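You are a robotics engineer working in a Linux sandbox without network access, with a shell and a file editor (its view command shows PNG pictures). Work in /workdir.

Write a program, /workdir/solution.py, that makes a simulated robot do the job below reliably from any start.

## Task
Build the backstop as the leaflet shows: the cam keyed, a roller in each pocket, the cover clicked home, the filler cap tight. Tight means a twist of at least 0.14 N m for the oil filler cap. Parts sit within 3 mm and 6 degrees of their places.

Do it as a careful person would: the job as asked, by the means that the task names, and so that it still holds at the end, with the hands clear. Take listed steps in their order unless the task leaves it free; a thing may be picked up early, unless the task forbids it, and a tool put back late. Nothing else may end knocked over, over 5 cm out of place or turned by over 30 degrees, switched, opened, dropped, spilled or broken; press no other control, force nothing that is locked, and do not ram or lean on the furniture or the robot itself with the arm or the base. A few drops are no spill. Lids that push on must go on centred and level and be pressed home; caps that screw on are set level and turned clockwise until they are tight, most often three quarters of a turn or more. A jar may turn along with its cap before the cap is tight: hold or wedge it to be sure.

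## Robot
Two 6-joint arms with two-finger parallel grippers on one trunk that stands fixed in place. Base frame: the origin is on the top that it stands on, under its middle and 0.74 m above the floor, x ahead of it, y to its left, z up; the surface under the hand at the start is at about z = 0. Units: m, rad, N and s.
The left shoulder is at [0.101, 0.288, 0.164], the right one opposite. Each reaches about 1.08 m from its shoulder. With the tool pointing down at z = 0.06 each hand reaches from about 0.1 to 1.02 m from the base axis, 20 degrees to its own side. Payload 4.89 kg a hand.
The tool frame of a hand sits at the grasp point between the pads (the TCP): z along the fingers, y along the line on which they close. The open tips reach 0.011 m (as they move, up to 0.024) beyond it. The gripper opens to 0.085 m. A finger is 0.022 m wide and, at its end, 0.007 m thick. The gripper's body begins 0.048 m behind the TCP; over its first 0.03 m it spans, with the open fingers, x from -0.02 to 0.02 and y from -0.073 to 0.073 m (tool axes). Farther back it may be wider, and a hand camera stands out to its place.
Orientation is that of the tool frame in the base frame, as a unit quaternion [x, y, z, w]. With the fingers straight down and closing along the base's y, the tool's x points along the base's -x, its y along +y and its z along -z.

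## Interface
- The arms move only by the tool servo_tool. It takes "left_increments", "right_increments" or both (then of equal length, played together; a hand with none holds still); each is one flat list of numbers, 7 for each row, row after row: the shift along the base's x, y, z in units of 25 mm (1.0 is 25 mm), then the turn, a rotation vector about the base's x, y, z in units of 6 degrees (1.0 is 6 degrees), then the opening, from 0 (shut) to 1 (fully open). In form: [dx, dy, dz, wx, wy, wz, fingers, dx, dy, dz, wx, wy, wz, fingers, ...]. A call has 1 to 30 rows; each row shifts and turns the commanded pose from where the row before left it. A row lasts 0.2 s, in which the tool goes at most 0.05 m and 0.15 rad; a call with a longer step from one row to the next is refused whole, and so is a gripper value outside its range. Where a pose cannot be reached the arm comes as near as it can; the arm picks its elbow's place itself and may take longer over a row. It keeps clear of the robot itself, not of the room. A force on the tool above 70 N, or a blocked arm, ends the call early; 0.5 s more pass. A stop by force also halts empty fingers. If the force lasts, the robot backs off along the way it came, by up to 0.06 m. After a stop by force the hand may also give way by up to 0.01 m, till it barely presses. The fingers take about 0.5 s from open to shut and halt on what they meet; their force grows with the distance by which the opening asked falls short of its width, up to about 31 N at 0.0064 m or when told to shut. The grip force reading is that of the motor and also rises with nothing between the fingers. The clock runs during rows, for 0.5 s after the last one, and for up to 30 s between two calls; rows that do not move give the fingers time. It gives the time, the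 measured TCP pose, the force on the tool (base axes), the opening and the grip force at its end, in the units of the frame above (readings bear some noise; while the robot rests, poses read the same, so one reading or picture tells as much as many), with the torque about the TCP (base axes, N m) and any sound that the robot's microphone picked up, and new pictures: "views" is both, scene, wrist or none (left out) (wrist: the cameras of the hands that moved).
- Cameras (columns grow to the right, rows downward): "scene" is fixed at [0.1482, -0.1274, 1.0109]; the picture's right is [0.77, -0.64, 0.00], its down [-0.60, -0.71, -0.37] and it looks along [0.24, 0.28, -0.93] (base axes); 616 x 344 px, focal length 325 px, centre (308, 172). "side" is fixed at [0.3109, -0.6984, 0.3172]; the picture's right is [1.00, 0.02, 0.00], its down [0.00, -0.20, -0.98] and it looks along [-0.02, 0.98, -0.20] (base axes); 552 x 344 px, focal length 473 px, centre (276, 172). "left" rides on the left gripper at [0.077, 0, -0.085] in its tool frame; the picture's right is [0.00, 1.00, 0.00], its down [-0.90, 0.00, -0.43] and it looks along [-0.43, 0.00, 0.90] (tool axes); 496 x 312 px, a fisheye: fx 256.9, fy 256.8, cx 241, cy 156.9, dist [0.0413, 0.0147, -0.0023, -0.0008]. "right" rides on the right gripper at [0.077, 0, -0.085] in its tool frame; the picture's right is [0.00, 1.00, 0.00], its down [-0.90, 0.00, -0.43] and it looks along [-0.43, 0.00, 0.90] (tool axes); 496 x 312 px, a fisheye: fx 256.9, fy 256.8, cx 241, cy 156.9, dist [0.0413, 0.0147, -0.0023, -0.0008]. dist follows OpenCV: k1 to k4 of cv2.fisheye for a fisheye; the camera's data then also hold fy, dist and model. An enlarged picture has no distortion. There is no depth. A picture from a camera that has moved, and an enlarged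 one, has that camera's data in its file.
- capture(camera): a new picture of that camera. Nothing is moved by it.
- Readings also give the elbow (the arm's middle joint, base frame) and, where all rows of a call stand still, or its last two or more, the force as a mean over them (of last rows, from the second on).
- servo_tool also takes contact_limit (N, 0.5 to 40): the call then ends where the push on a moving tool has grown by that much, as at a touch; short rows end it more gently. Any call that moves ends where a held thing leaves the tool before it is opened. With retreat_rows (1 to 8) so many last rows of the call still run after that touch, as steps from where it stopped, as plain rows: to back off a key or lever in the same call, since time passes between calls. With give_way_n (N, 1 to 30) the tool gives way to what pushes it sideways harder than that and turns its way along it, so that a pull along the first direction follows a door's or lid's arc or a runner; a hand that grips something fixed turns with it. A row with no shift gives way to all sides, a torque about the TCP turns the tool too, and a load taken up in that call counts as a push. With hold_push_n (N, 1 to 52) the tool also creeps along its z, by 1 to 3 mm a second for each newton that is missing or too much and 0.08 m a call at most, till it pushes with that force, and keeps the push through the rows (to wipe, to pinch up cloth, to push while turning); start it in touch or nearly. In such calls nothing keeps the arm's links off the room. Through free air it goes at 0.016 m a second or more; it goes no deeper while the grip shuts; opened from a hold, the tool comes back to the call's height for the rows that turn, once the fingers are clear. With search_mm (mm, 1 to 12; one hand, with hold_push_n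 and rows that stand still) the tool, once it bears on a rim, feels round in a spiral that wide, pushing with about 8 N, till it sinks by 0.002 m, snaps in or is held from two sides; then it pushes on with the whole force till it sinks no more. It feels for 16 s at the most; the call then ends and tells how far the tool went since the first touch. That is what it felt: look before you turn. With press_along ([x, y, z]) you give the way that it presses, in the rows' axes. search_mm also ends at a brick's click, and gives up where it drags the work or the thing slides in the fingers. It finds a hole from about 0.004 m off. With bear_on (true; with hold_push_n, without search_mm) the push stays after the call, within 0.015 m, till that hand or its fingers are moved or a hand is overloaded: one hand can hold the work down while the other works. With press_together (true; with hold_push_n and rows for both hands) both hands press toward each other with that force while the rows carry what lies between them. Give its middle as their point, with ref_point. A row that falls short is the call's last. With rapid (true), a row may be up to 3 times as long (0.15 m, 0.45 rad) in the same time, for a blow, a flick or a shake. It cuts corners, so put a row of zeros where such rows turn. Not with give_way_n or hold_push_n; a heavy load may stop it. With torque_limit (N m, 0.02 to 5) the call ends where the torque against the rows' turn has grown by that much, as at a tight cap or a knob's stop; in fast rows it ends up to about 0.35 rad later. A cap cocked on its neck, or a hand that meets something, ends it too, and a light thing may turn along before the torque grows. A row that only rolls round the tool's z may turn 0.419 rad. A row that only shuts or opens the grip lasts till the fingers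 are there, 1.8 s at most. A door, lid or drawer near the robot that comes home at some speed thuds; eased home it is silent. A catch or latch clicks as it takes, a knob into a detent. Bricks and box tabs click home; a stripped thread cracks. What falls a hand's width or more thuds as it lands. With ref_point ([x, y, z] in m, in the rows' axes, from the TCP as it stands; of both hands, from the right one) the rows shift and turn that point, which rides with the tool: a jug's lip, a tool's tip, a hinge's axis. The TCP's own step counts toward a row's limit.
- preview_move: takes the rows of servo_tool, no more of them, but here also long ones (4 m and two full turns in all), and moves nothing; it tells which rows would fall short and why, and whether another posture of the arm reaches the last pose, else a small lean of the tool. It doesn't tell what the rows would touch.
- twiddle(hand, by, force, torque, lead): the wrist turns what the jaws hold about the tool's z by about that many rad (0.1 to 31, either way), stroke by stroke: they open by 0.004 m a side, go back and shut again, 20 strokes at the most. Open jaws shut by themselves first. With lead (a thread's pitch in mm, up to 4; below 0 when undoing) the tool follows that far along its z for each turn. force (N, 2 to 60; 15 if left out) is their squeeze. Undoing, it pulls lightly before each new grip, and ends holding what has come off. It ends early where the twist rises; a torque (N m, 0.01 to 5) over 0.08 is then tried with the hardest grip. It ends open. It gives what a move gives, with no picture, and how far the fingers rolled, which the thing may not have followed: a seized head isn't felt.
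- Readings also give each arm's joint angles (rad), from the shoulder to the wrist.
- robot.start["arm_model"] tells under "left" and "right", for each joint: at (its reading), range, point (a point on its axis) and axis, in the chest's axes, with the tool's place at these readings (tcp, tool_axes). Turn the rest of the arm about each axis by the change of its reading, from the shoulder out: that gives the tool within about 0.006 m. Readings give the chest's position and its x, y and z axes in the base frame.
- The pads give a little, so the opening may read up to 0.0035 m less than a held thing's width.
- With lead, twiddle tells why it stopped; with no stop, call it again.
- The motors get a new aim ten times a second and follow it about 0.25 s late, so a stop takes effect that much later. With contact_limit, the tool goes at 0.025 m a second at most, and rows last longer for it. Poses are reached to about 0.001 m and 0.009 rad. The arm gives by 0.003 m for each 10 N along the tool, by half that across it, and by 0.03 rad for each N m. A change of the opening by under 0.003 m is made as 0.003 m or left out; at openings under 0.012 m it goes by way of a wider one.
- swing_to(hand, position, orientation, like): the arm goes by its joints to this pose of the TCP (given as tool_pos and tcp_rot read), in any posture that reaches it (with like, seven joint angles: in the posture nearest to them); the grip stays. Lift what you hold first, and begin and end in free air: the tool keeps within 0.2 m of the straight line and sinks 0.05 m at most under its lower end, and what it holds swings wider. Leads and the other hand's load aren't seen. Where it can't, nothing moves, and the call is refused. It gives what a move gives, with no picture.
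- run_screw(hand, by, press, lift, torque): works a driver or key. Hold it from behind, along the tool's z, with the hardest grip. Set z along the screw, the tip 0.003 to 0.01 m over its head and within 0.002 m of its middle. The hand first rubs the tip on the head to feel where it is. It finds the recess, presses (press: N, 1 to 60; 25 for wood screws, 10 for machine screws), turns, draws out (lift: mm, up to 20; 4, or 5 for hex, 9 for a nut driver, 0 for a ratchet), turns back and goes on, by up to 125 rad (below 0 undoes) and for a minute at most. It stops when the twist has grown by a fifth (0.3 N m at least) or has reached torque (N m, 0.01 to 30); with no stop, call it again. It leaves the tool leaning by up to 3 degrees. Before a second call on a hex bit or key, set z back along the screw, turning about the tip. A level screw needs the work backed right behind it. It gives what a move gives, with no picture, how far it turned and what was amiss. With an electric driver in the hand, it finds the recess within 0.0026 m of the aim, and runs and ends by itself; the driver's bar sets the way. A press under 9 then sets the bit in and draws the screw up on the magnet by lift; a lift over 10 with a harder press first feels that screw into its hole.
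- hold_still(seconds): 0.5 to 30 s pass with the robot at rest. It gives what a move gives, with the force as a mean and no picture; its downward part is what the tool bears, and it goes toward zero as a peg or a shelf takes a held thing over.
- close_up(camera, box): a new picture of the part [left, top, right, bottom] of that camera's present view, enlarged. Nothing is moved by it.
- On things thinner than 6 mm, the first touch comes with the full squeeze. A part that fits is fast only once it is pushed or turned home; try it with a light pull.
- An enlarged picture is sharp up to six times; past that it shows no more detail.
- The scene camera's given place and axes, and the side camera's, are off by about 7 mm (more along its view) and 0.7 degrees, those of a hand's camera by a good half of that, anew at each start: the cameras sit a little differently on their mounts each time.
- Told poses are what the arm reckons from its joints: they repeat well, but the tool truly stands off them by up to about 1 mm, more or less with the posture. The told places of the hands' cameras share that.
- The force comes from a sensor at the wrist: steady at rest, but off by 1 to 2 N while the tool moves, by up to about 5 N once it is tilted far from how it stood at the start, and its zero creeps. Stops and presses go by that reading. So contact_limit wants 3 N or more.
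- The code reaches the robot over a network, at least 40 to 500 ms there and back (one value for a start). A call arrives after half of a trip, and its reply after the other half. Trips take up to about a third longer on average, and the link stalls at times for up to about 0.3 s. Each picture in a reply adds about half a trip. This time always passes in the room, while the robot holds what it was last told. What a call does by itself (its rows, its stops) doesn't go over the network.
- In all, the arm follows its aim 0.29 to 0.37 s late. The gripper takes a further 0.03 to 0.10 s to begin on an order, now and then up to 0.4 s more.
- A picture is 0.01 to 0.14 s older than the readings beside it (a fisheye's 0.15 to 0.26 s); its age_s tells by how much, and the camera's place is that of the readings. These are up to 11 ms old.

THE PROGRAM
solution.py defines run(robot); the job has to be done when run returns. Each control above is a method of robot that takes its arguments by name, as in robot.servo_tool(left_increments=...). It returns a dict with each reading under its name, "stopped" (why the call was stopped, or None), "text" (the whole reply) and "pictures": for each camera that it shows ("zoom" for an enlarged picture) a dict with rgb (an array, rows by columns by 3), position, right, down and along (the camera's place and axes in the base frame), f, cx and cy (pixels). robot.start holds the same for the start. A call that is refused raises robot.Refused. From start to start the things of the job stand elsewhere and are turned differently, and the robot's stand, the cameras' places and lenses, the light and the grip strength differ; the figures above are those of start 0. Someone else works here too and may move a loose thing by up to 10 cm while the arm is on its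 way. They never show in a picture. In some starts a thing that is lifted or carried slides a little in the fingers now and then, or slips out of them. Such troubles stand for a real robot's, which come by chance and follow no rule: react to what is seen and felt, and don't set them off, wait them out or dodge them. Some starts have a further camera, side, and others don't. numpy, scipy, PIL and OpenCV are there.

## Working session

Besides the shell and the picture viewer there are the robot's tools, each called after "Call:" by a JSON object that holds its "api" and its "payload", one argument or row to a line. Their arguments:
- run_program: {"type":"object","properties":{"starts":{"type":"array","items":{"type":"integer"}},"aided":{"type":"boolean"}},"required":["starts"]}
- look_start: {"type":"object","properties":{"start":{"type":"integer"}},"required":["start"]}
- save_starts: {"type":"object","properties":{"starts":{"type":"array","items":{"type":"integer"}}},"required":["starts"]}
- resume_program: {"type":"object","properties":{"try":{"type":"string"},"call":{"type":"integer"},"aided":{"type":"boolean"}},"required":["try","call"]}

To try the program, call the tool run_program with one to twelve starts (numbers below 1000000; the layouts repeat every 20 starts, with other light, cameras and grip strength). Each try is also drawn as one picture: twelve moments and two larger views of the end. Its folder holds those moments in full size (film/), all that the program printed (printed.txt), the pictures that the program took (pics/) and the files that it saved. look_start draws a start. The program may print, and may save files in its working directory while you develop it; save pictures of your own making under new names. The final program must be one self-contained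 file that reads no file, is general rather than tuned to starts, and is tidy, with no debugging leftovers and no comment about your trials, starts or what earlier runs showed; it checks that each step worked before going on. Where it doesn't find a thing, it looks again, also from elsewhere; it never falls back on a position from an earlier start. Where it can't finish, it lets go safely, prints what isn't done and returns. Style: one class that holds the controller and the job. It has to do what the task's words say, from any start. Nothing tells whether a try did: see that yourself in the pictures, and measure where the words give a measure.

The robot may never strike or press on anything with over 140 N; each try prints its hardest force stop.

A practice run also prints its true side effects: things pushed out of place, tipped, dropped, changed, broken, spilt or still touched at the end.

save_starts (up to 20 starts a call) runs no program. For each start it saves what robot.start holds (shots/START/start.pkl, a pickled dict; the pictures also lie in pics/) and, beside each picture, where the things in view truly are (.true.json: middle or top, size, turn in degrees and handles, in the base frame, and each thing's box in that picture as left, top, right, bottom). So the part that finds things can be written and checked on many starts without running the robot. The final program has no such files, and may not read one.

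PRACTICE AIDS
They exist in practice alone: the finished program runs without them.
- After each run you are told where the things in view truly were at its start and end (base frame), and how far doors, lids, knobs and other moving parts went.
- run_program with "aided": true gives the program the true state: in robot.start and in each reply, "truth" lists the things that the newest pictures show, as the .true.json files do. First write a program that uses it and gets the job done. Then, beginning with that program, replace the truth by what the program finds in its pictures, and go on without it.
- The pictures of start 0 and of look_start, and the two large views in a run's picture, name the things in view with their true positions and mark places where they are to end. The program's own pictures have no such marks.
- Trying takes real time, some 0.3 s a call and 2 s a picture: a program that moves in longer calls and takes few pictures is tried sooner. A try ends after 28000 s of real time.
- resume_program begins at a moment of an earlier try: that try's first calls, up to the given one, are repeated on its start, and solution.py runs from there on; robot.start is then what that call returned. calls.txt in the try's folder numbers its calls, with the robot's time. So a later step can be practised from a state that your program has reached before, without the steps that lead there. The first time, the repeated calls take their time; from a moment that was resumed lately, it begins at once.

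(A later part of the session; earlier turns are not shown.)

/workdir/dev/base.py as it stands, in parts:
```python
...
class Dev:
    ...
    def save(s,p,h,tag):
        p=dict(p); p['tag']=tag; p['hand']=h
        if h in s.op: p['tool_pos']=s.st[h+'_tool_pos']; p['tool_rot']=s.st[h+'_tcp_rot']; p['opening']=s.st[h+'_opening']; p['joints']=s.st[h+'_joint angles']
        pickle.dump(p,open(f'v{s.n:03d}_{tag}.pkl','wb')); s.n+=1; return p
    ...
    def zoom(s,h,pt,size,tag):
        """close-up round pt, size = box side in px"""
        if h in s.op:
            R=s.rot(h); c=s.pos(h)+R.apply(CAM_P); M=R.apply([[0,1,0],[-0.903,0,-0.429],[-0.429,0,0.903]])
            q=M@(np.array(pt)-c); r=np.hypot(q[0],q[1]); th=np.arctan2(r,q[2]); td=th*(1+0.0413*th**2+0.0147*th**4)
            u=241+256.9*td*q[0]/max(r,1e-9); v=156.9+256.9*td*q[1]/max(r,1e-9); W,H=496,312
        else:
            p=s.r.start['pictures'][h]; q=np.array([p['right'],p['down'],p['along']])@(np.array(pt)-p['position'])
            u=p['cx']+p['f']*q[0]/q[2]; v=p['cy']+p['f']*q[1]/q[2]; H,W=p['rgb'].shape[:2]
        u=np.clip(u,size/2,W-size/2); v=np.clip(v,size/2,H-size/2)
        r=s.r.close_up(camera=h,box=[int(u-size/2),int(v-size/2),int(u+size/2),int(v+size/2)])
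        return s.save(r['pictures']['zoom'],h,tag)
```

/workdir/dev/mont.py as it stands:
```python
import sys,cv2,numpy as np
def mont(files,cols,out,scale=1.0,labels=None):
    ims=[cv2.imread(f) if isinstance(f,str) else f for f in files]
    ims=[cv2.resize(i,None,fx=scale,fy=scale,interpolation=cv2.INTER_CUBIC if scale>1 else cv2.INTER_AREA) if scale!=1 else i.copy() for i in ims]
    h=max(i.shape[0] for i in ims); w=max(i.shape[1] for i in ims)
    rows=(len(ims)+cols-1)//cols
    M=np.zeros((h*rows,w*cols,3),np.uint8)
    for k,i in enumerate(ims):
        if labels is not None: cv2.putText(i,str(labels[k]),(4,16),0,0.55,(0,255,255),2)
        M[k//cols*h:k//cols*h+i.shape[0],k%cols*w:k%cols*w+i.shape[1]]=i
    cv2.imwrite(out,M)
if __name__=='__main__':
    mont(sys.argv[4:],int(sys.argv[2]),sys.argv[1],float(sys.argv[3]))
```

View /workdir/dev/a.png

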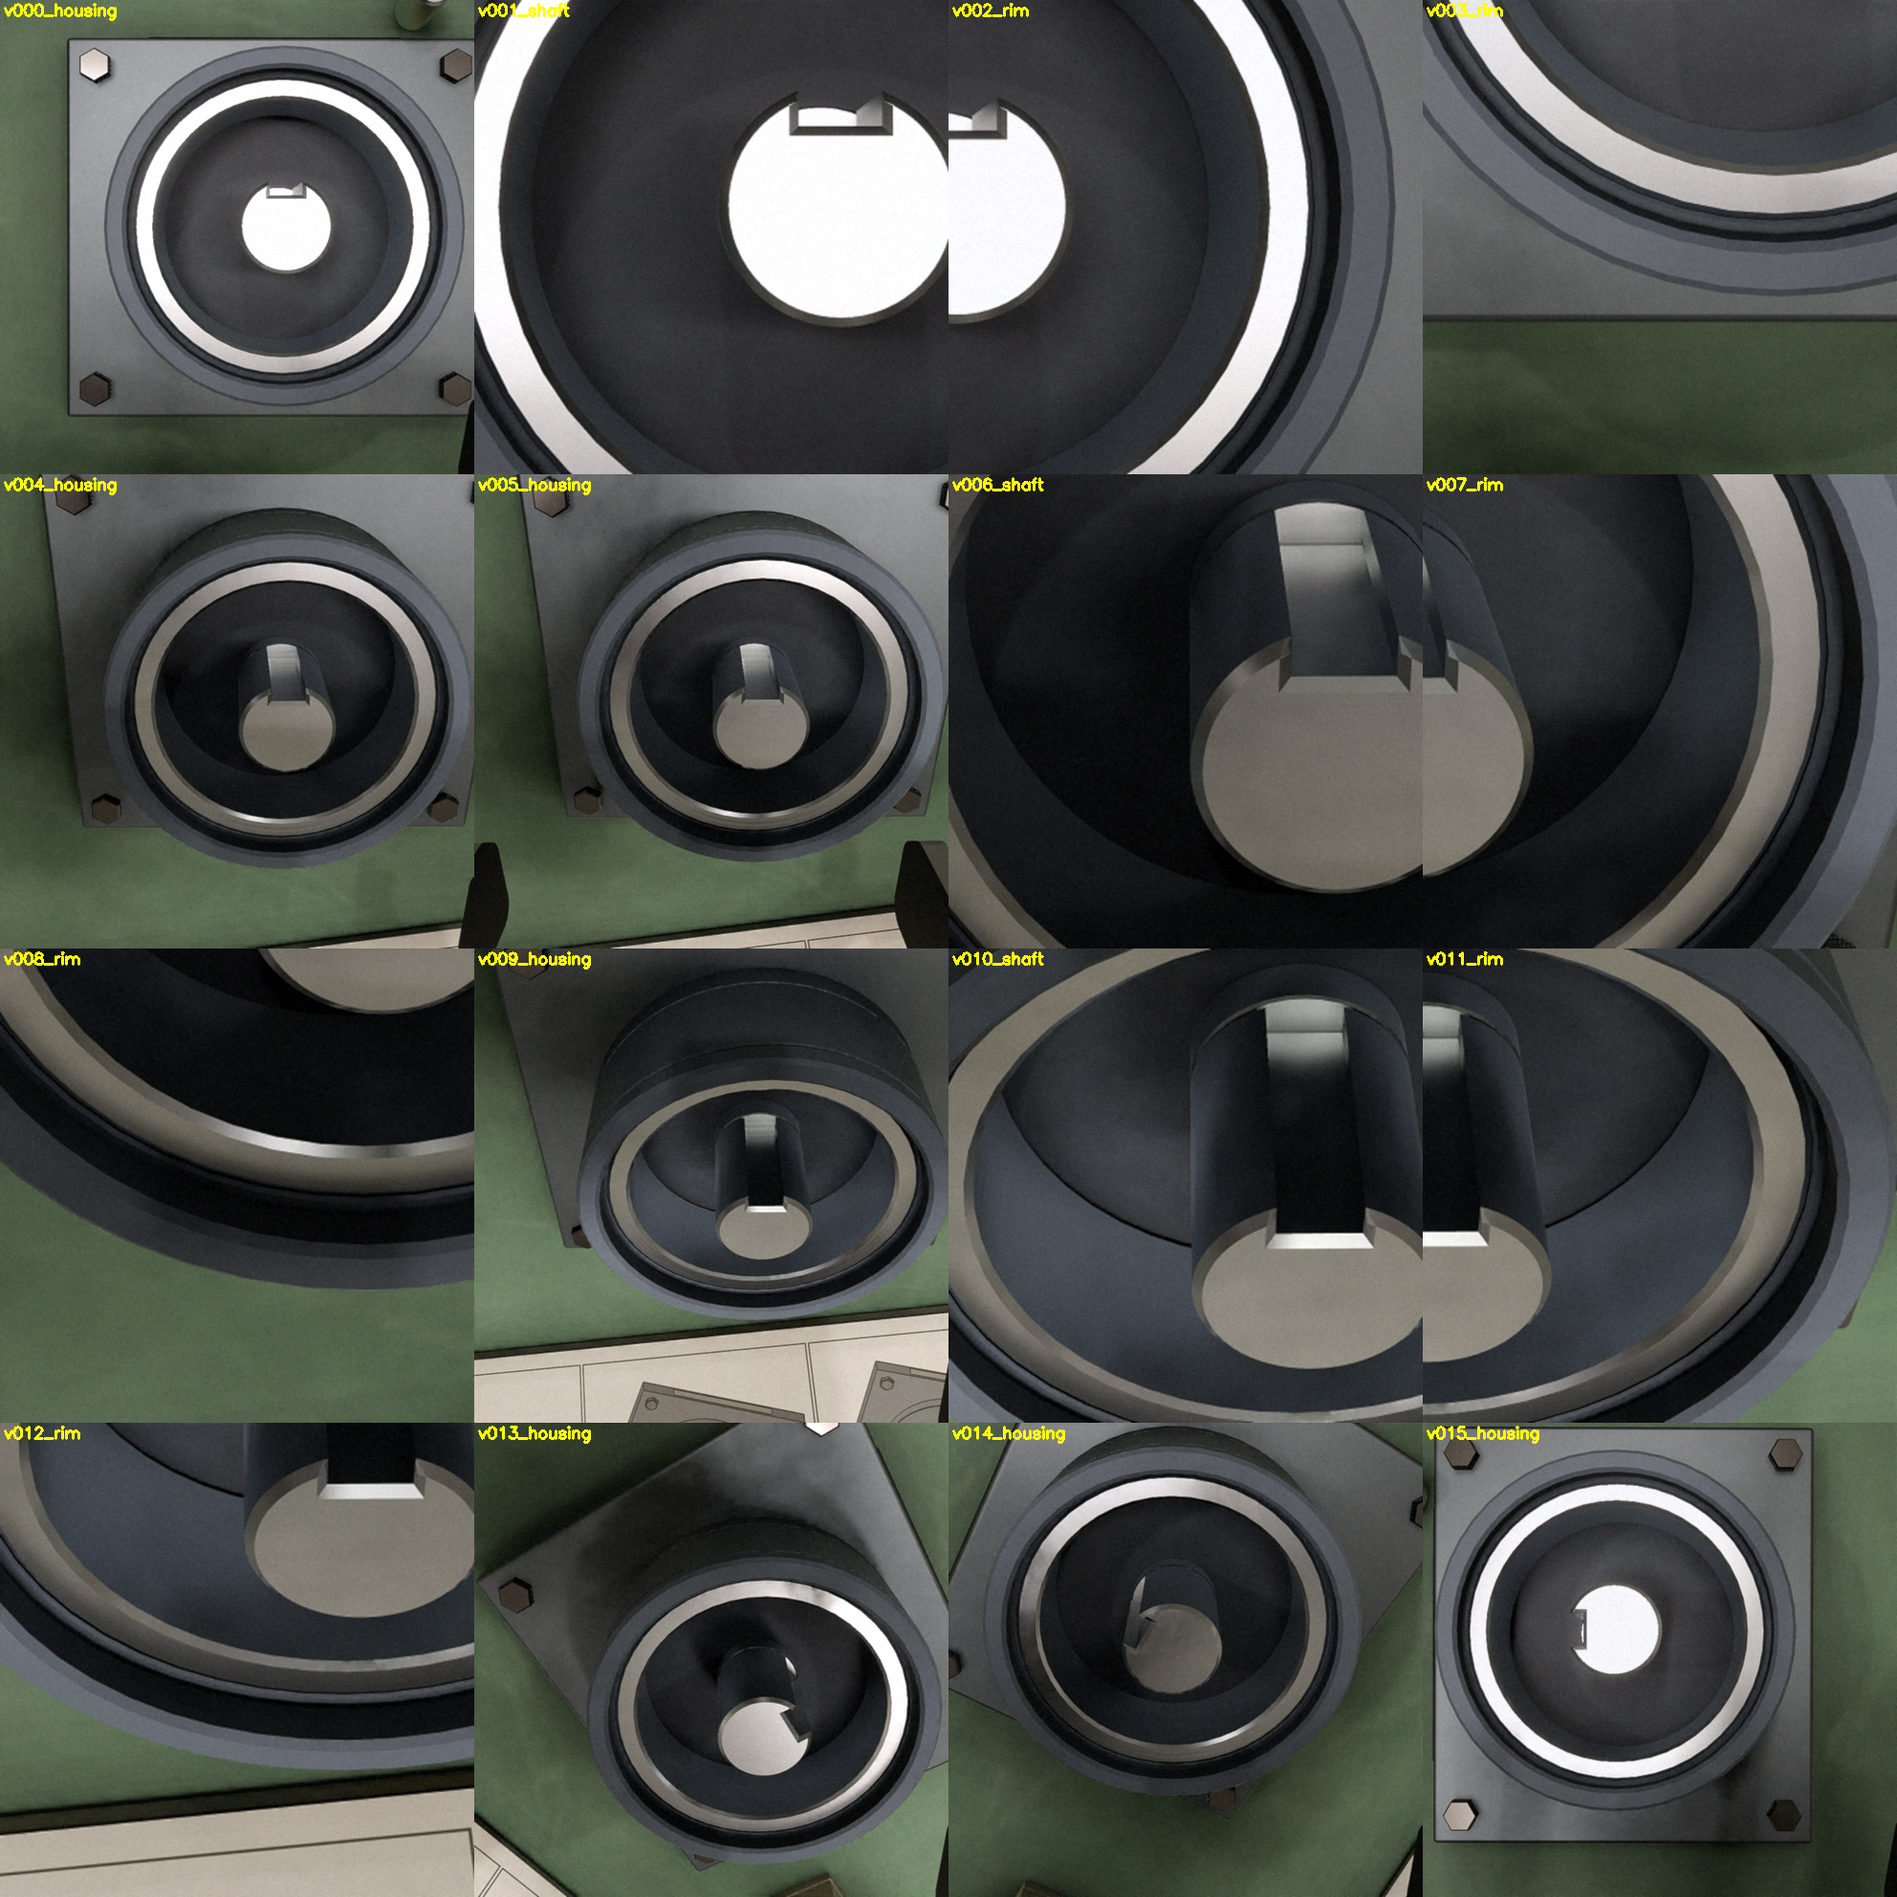

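View /workdir/dev/b.png

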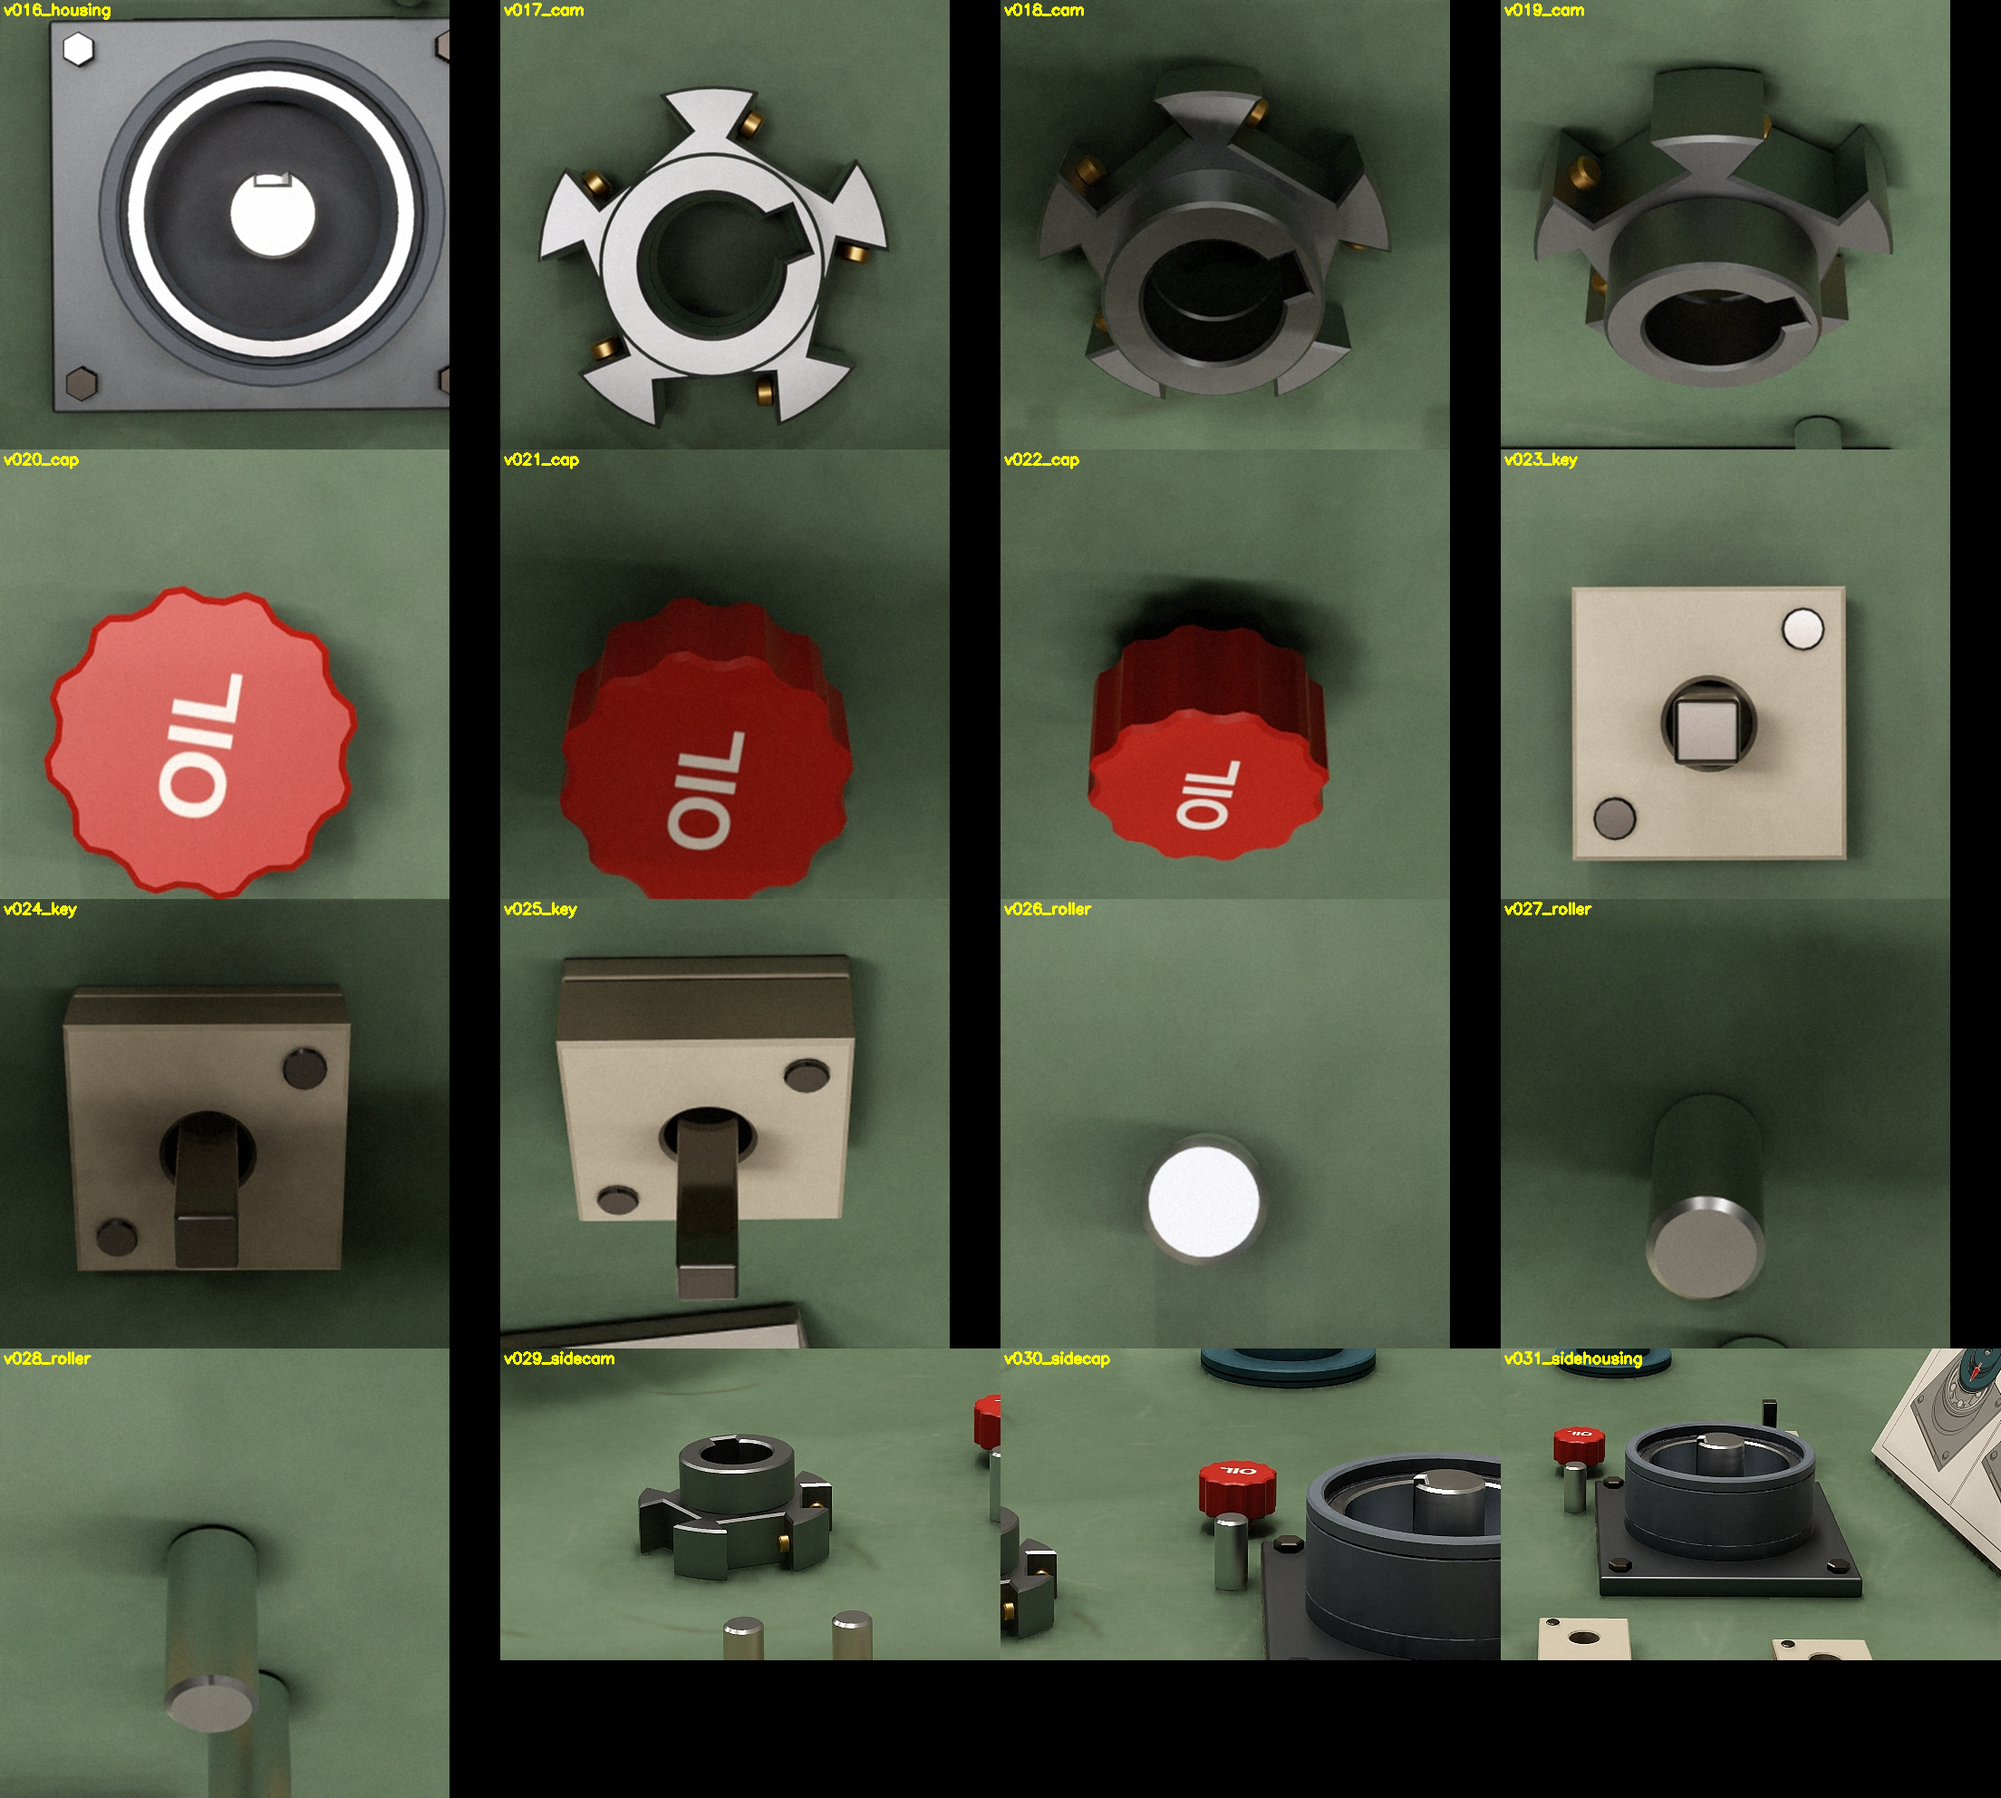

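View /workdir/dev/c.png

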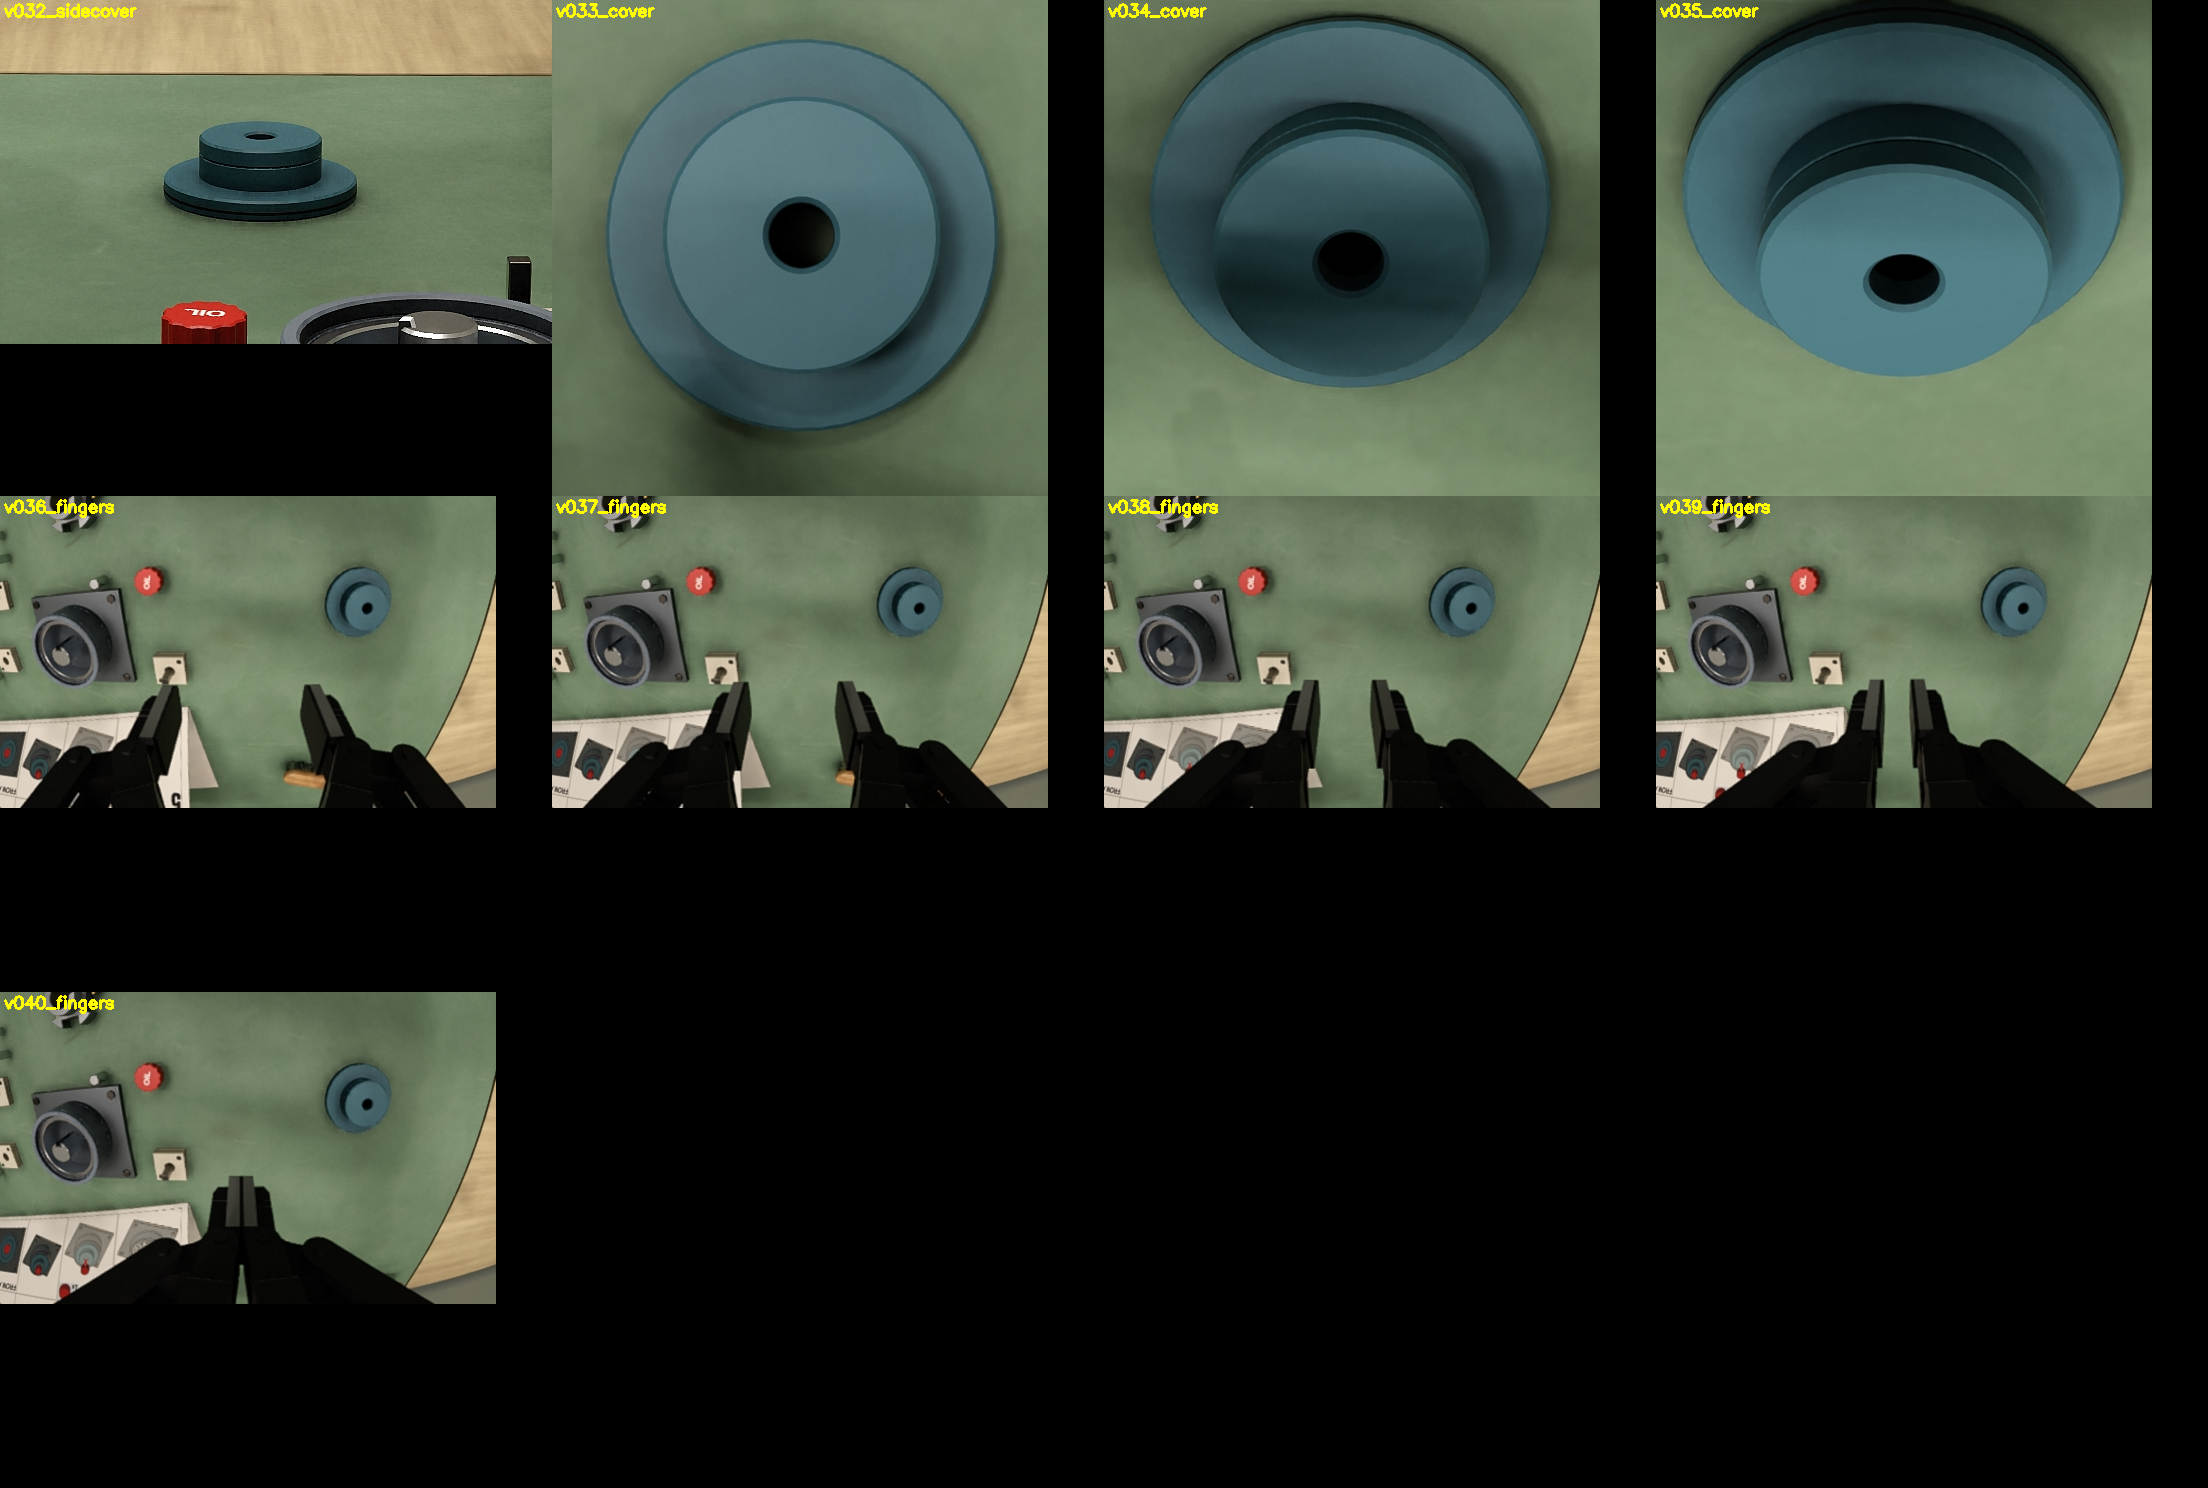

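```bash
cd /workdir; cat > dev/geo.py <<'E'
import numpy as np, cv2, pickle, glob
from scipy.spatial.transform import Rotation as Rot
from scipy.optimize import least_squares
from scipy.ndimage import map_coordinates
def load(f): return pickle.load(open(f,'rb'))
def cam(p,cal):
    M=np.array([p['right'],p['down'],p['along']]); u,_,vt=np.linalg.svd(M); M=u@vt
    return Rot.from_rotvec(cal[3:6]).as_matrix()@M, p['position']+M.T@cal[:3]
def proj(p,cal,P):
    M,c=cam(p,cal); q=(P-c)@M.T
    return np.stack([p['cx']+p['f']*q[...,0]/q[...,2],p['cy']+p['f']*q[...,1]/q[...,2]],-1)-0.5
def back(p,cal,uv,z):
    M,c=cam(p,cal); uv=np.array(uv,float)+0.5
    d=np.stack([(uv[...,0]-p['cx'])/p['f'],(uv[...,1]-p['cy'])/p['f'],np.ones(uv.shape[:-1])],-1)@M
    return c+d*((z-c[2])/d[...,2])[...,None]
def ortho(p,cal,c,half,z,n=900):
    g=(np.arange(n)+0.5-n/2)/n*2*half; X,Y=np.meshgrid(g,-g)
    P=np.stack([c[0]+X,c[1]+Y,np.full_like(X,z)],-1); uv=proj(p,cal,P).astype(np.float32)
    return cv2.remap(cv2.cvtColor(p['rgb'],cv2.COLOR_RGB2BGR),uv[...,0],uv[...,1],cv2.INTER_CUBIC)
def circ(c,r,z,n=90,a0=0,a1=2*np.pi):
    a=np.linspace(a0,a1,n,endpoint=False); return np.stack([c[0]+r*np.cos(a),c[1]+r*np.sin(a),np.full(n,z)],-1),np.stack([np.cos(a),np.sin(a),0*a],-1)
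def gray(p,s=0.8): return cv2.GaussianBlur(np.sqrt(p['rgb'].astype(np.float32).mean(2)+4),(0,0),s)
def edges(p,cal,g,P,N,rng,pol=0):
    uv=proj(p,cal,P); T=np.cross(N,[0,0,1.]); t=proj(p,cal,P+T*1e-4)-uv; n=np.stack([t[:,1],-t[:,0]],-1); n/=np.linalg.norm(n,axis=1)[:,None]
    n*=np.sign(((proj(p,cal,P+N*1e-4)-uv)*n).sum(1))[:,None]
    s=np.arange(-rng-1,rng+1.01,0.5); Q=uv[:,None]+n[:,None]*s[None,:,None]
    v=map_coordinates(g,[Q[...,1],Q[...,0]],order=1,mode='nearest'); d=v[:,2:]-v[:,:-2]; d=np.abs(d) if pol==0 else d*pol
    k=d[:,1:-1].argmax(1)+1; i=np.arange(len(k)); a,b,c=d[i,k-1],d[i,k],d[i,k+1]
    off=s[k+1]+0.5*np.clip(0.5*(a-c)/np.minimum(a-2*b+c,-1e-9),-1,1); H,W=g.shape
    ok=(uv[:,0]>rng)&(uv[:,0]<W-rng)&(uv[:,1]>rng)&(uv[:,1]<H-rng)&(b>0.25)&(b>=a)&(b>=c)
    return uv+n*off[:,None],n,ok,b
E
cat > dev/fit1.py <<'E'
import sys; sys.path.insert(0,'dev')
from geo import *
fs=sorted(glob.glob('runs/003_start0/v*_housing.pkl')); ps=[load(f) for f in fs]; G=[gray(p) for p in ps]
# x: cal(6), cx, cy, z_race, r_in, r_out, z_shaft, r_shaft
x=np.array([0,0,0,0,0,0,0.40,0.08,0.046,0.0365,0.041,0.05,0.0115])
def model(x):
    c=x[6:8]; return [circ(c,x[9],x[8])+(1,),circ(c,x[10],x[8])+(-1,),circ(c,x[12],x[11],40,-2.4,2.4)+(-1,)]
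# coarse shift per view
for p,g in zip(ps,G):
    best=None
    o=ortho(p,x[:6],x[6:8],0.07,x[8],280); o=np.sqrt(o.astype(np.float32).mean(2))
    for r in np.arange(0.034,0.044,0.0005):
        yy,xx=np.mgrid[-100:101,-100:101]*0.0005; rr=np.hypot(xx,yy); t=(np.abs(rr-r)<0.0018).astype(np.float32); t2=((np.abs(rr-r)<0.004)&(t==0)).astype(np.float32); t=t/t.sum()-t2/t2.sum()
        s=cv2.matchTemplate(o,t,cv2.TM_CCORR); k=np.unravel_index(s.argmax(),s.shape)
        if best is None or s.max()>best[0]: best=(s.max(),r,x[6]+(k[1]+100.5-140)*0.0005,x[7]-(k[0]+100.5-140)*0.0005)
    print(np.round(best,4)); p['best']=best
def res0(x):
    return np.concatenate([(proj(p,x[:6],circ(x[6:8],x[9],x[8],8)[0])-proj(p,np.zeros(6),circ(p['best'][2:],p['best'][1],0.046,8)[0])).ravel() for p in ps]+[x[:6]*100])
x=least_squares(res0,x).x; x[10]=x[9]+0.002; x[9]-=0.002; x[11]=x[8]+0.005; print(np.round(x,4))
for rng in (8,6,4,3,2,2):
    obs=[[edges(p,x[:6],g,P,N,rng,pol) for P,N,pol in model(x)] for p,g in zip(ps,G)]
    def res(x,split=False):
        r=[np.concatenate([(((proj(p,x[:6],P)-q)*n).sum(1))[ok] for (P,N,_),(q,n,ok,b) in zip(model(x),o)]) for p,o in zip(ps,obs)]
        return r if split else np.concatenate(r)
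    x=least_squares(res,x,loss='soft_l1',f_scale=0.5,x_scale=1e-3).x
    print(np.round(x*1000,2),[round(float(np.median(np.abs(r))),2) for r in res(x,True)])
np.save('dev/cal0.npy',x)
from mont import mont
ims=[]
for p in ps:
    im=cv2.cvtColor(p['rgb'],cv2.COLOR_RGB2BGR).copy()
    for P,N,_ in model(x):
        for u in proj(p,x[:6],P): cv2.circle(im,tuple(np.round(u).astype(int)),1,(0,0,255),-1)
    ims.append(im)
mont(ims,4,'dev/a.png',0.8)
E
python3 dev/fit1.py; python3 - <<'E'
import pickle,numpy as np
from scipy.spatial.transform import Rotation as Rot
for i in range(0,20,4):
    d=pickle.load(open(f'/workdir/shots/{i}/start.pkl','rb'))
    for h in ('left','right'):
        p=d['pictures'][h]; R=Rot.from_quat(d[h+'_tcp_rot']).inv()
        print(i,h,np.round(R.apply(p['position']-d[h+'_tool_pos']),4),np.round(R.apply(p['along']),4),np.round(R.apply(p['right']),4),p['cx'],p['cy'])
E
```

```text
[6.2329 0.0375 0.3963 0.0918]
[3.994  0.038  0.3953 0.0922]
[3.9836 0.0375 0.3953 0.0922]
[2.5685 0.0395 0.3988 0.0922]
[5.0359 0.038  0.3943 0.0992]
[3.921  0.0375 0.3903 0.0878]
[6.6617 0.0375 0.3868 0.0868]
[6.562  0.038  0.3958 0.0918]
[ 1.600e-03 -7.200e-03 -7.600e-03 -7.000e-04 -3.200e-03 -1.000e-04
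  3.884e-01  9.480e-02  4.460e-02  3.720e-02  4.120e-02  4.960e-02
  1.150e-02]
[  1.85  -8.11  -0.75   4.73  -1.78   0.4  388.9   94.22  43.84  35.9
  40.43  52.81  11.61] [0.41, 0.46, 0.48, 3.36, 0.58, 0.6, 0.38, 0.18]
[  1.86  -8.16  -0.51   4.99  -1.8   -0.49 388.93  94.21  43.76  35.87
  40.4   55.25  11.54] [0.3, 0.42, 0.52, 1.94, 0.57, 0.71, 0.38, 0.21]
[  1.85  -8.19  -0.5    5.08  -1.81   1.86 388.9   94.19  43.75  35.89
  40.39  55.43  11.51] [0.28, 0.34, 0.44, 0.83, 0.52, 0.73, 0.35, 0.17]
[ 1.9100e+00 -8.1500e+00 -1.3000e-01  4.9800e+00 -1.4500e+00  1.1400e+00
  3.8892e+02  9.4130e+01  4.3910e+01  3.5860e+01  4.0290e+01  5.5530e+01
  1.1440e+01] [0.25, 0.34, 0.26, 0.53, 0.53, 0.38, 0.36, 0.11]
[ 1.9200e+00 -8.1600e+00 -6.0000e-02  4.9600e+00 -1.4400e+00 -1.0700e+00
  3.8894e+02  9.4140e+01  4.3910e+01  3.5860e+01  4.0270e+01  5.5510e+01
  1.1420e+01] [0.27, 0.33, 0.26, 0.55, 0.51, 0.3, 0.4, 0.1]
[ 1.9200e+00 -8.1500e+00 -8.0000e-02  4.9100e+00 -1.4500e+00 -1.0800e+00
  3.8894e+02  9.4140e+01  4.3920e+01  3.5860e+01  4.0270e+01  5.5510e+01
  1.1420e+01] [0.3, 0.31, 0.28, 0.56, 0.51, 0.3, 0.39, 0.12]
0 left [ 0.0765  0.0007 -0.0847] [-0.4288 -0.001   0.9034] [7.0e-04 1.0e+00 1.4e-03] 241.0 156.9
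0 right [ 0.0774 -0.0004 -0.0846] [-4.293e-01 -5.000e-04  9.031e-01] [8.e-04 1.e+00 1.e-03] 241.0 156.9
4 left [ 0.0778  0.0009 -0.0847] [-4.295e-01 -8.000e-04  9.031e-01] [-3.e-04  1.e+00  8.e-04] 241.0 156.9
4 right [ 0.076  -0.0011 -0.0847] [-4.299e-01 -3.000e-04  9.028e-01] [-2.e-04  1.e+00  3.e-04] 241.0 156.9
8 left [ 0.078  -0.0007 -0.0842] [-4.295e-01  2.000e-04  9.031e-01] [5.e-04 1.e+00 0.e+00] 241.0 156.9
8 right [ 0.0768  0.0004 -0.0845] [-4.304e-01  7.000e-04  9.026e-01] [-3.e-04  1.e+00 -9.e-04] 241.0 156.9
12 left [ 0.077  -0.0005 -0.0849] [-0.4301  0.      0.9029] [3.e-04 1.e+00 2.e-04] 241.0 156.9
12 right [ 0.0762  0.0002 -0.0845] [-4.312e-01 -7.000e-04  9.023e-01] [-1.e-03  1.e+00  3.e-04] 241.0 156.9
16 left [ 0.0777  0.0006 -0.0847] [-4.312e-01 -7.000e-04  9.023e-01] [8.0e-04 1.0e+00 1.1e-03] 241.0 156.9
16 right [ 0.0759 -0.0004 -0.0845] [-0.4305 -0.0012  0.9027] [5.0e-04 1.0e+00 1.6e-03] 241.0 156.9
```

View /workdir/dev/a.png

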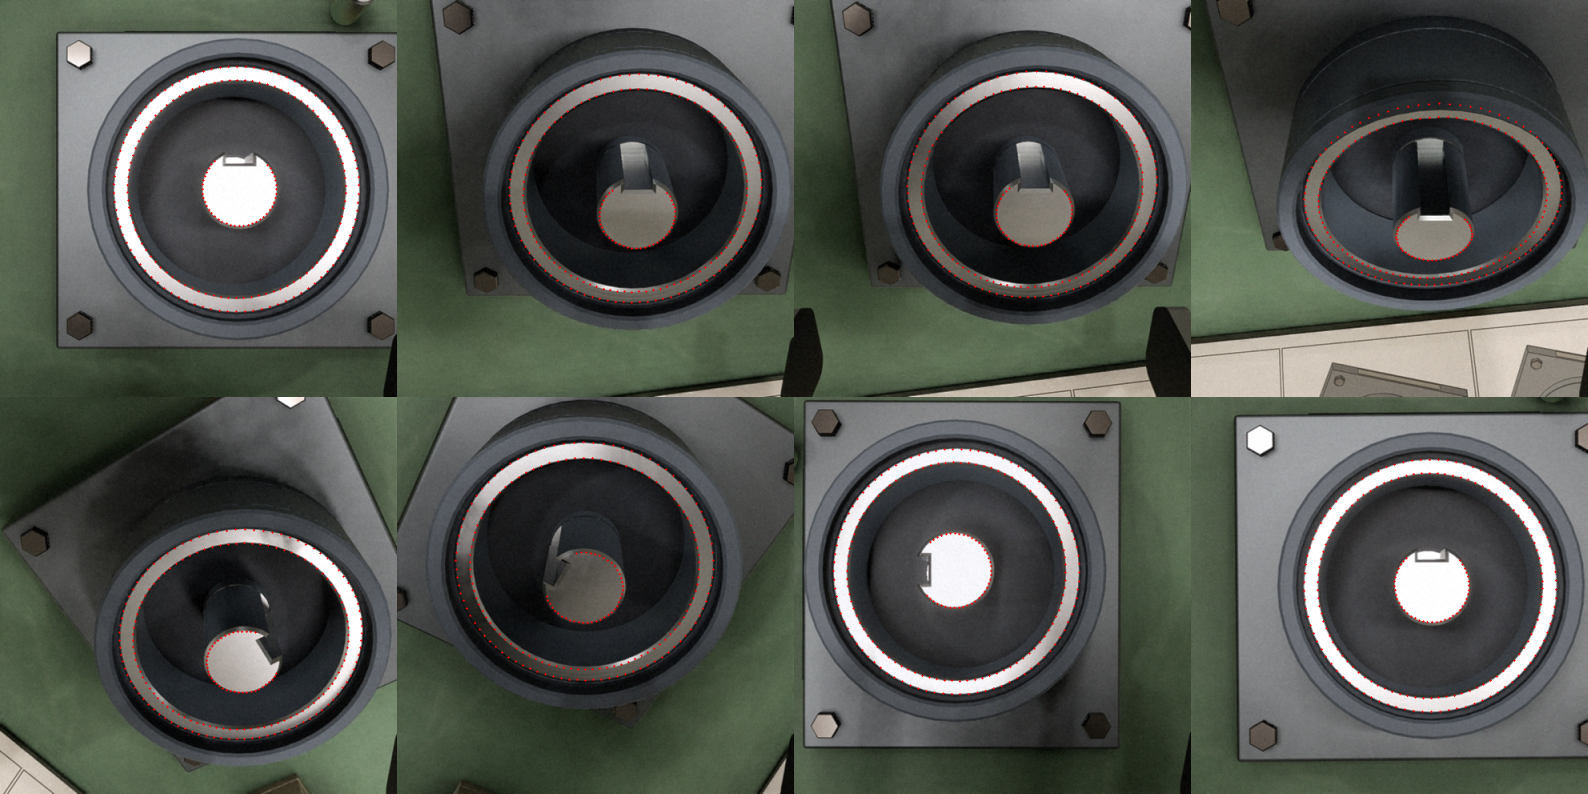

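```bash
cd /workdir; cat > dev/m2.py <<'E'
import sys; sys.path.insert(0,'dev')
from geo import *
from mont import mont
last=None
for f in sorted(glob.glob('runs/003_start0/v*.pkl')):
    p=load(f)
    if 'tool_pos' not in p or p['tool_pos']==last: continue
    last=p['tool_pos']
    R=Rot.from_quat(p['tool_rot']).inv(); M=np.array([p['right'],p['down'],p['along']])
    print(f[-16:],p['hand'],np.round(R.apply(p['position']-p['tool_pos'])*1000,1),np.round(R.apply(p['along']),4),np.round(M@(p['tool_pos']-p['position'])*1000,2))
x=np.load('dev/cal0.npy'); cal=x[:6]
def grid(o,half,step=0.005):
    n=o.shape[0]
    for k in np.arange(-int(half/step),int(half/step)+1):
        u=int(round(n/2+k*step/half*n/2-0.5)); col=(0,255,255) if k%2==0 else (0,160,160)
        for j in np.arange(-int(half/step),int(half/step)+1):
            v=int(round(n/2+j*step/half*n/2-0.5)); cv2.circle(o,(u,v),1,col,-1)
        if k%2==0: cv2.putText(o,str(int(round(k*step*1000))),(u-8,12),0,0.4,col,1); cv2.putText(o,str(int(round(-k*step*1000))),(2,u+4),0,0.4,col,1)
    return o
p=load('runs/003_start0/v017_cam.pkl')
mont([grid(ortho(p,cal,[0.222,0.115],0.04,z,960),0.04) for z in (0.018,0.034)],2,'dev/a.png')
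E
python3 dev/m2.py
```

```text
v000_housing.pkl right [ 77.1  -0.7 -84.6] [-4.286e-01 -4.000e-04  9.035e-01] [  0.68  33.44 109.45]
v004_housing.pkl right [ 77.7  -0.6 -84.6] [-4.291e-01 -1.000e-04  9.032e-01] [  0.61  33.82 109.78]
v005_housing.pkl right [ 77.2  -0.6 -84.4] [-4.291e-01 -6.000e-04  9.032e-01] [  0.65  33.47 109.39]
v009_housing.pkl right [ 77.2  -0.7 -84.6] [-4.278e-01 -9.000e-04  9.039e-01] [  0.71  33.58 109.54]
v013_housing.pkl right [ 78.    0.4 -84.4] [-0.4286  0.0012  0.9035] [ -0.5   34.34 109.7 ]
v014_housing.pkl right [ 76.6  -0.8 -84.6] [-0.4308 -0.0026  0.9024] [  0.99  32.64 109.36]
v015_housing.pkl right [ 76.1  -0.7 -84.9] [-4.307e-01 -9.000e-04  9.025e-01] [  0.75  32.13 109.35]
v016_housing.pkl right [ 77.3  -0.7 -84.4] [-4.287e-01 -1.000e-04  9.035e-01] [  0.71  33.6  109.41]
rt0/v017_cam.pkl right [ 77.3  -0.4 -84.6] [-0.4283 -0.0017  0.9036] [  0.62  33.65 109.59]
rt0/v018_cam.pkl right [ 77.6  -1.  -84.5] [-4.297e-01  6.000e-04  9.029e-01] [  0.85  33.71 109.67]
rt0/v019_cam.pkl right [ 77.3  -0.6 -85.1] [-0.4298 -0.      0.9029] [  0.52  33.21 110.07]
rt0/v020_cap.pkl right [ 77.3  -0.5 -84.6] [-0.4296 -0.001   0.903 ] [  0.59  33.52 109.59]
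rt0/v021_cap.pkl right [ 77.5  -0.8 -84.5] [-0.429  -0.001   0.9034] [  0.94  33.8  109.56]
rt0/v022_cap.pkl right [ 77.4  -0.6 -85. ] [-4.292e-01 -7.000e-04  9.032e-01] [  0.66  33.46 109.96]
rt0/v023_key.pkl right [ 77.4  -0.5 -84.4] [-0.4299 -0.0012  0.9029] [  0.66  33.55 109.45]
rt0/v024_key.pkl right [ 77.1  -0.4 -84.7] [-4.289e-01 -8.000e-04  9.034e-01] [  0.49  33.33 109.55]
rt0/v025_key.pkl right [ 77.5  -0.5 -84.9] [-4.296e-01  6.000e-04  9.030e-01] [  0.45  33.49 109.94]
/v026_roller.pkl right [ 77.4  -0.8 -84.1] [-0.4288 -0.001   0.9034] [  0.9   33.89 109.19]
/v027_roller.pkl right [ 77.5  -0.8 -84.7] [-4.285e-01 -9.000e-04  9.035e-01] [  0.81  33.73 109.74]
/v028_roller.pkl right [ 77.7  -0.8 -84.7] [-4.305e-01 -1.000e-04  9.026e-01] [  0.75  33.69 109.86]
0/v033_cover.pkl left [ 76.6   0.7 -84.9] [-0.43   -0.002   0.9029] [ -0.53  32.66 109.59]
0/v034_cover.pkl left [ 76.3   0.6 -84.7] [-0.4287  0.      0.9035] [ -0.62  32.59 109.23]
0/v035_cover.pkl left [ 76.2   1.  -84.5] [-4.284e-01 -5.000e-04  9.037e-01] [ -0.96  32.68 108.97]
v036_fingers.pkl left [ 76.5   0.6 -84.5] [-4.288e-01 -8.000e-04  9.034e-01] [ -0.53  32.91 109.11]
```

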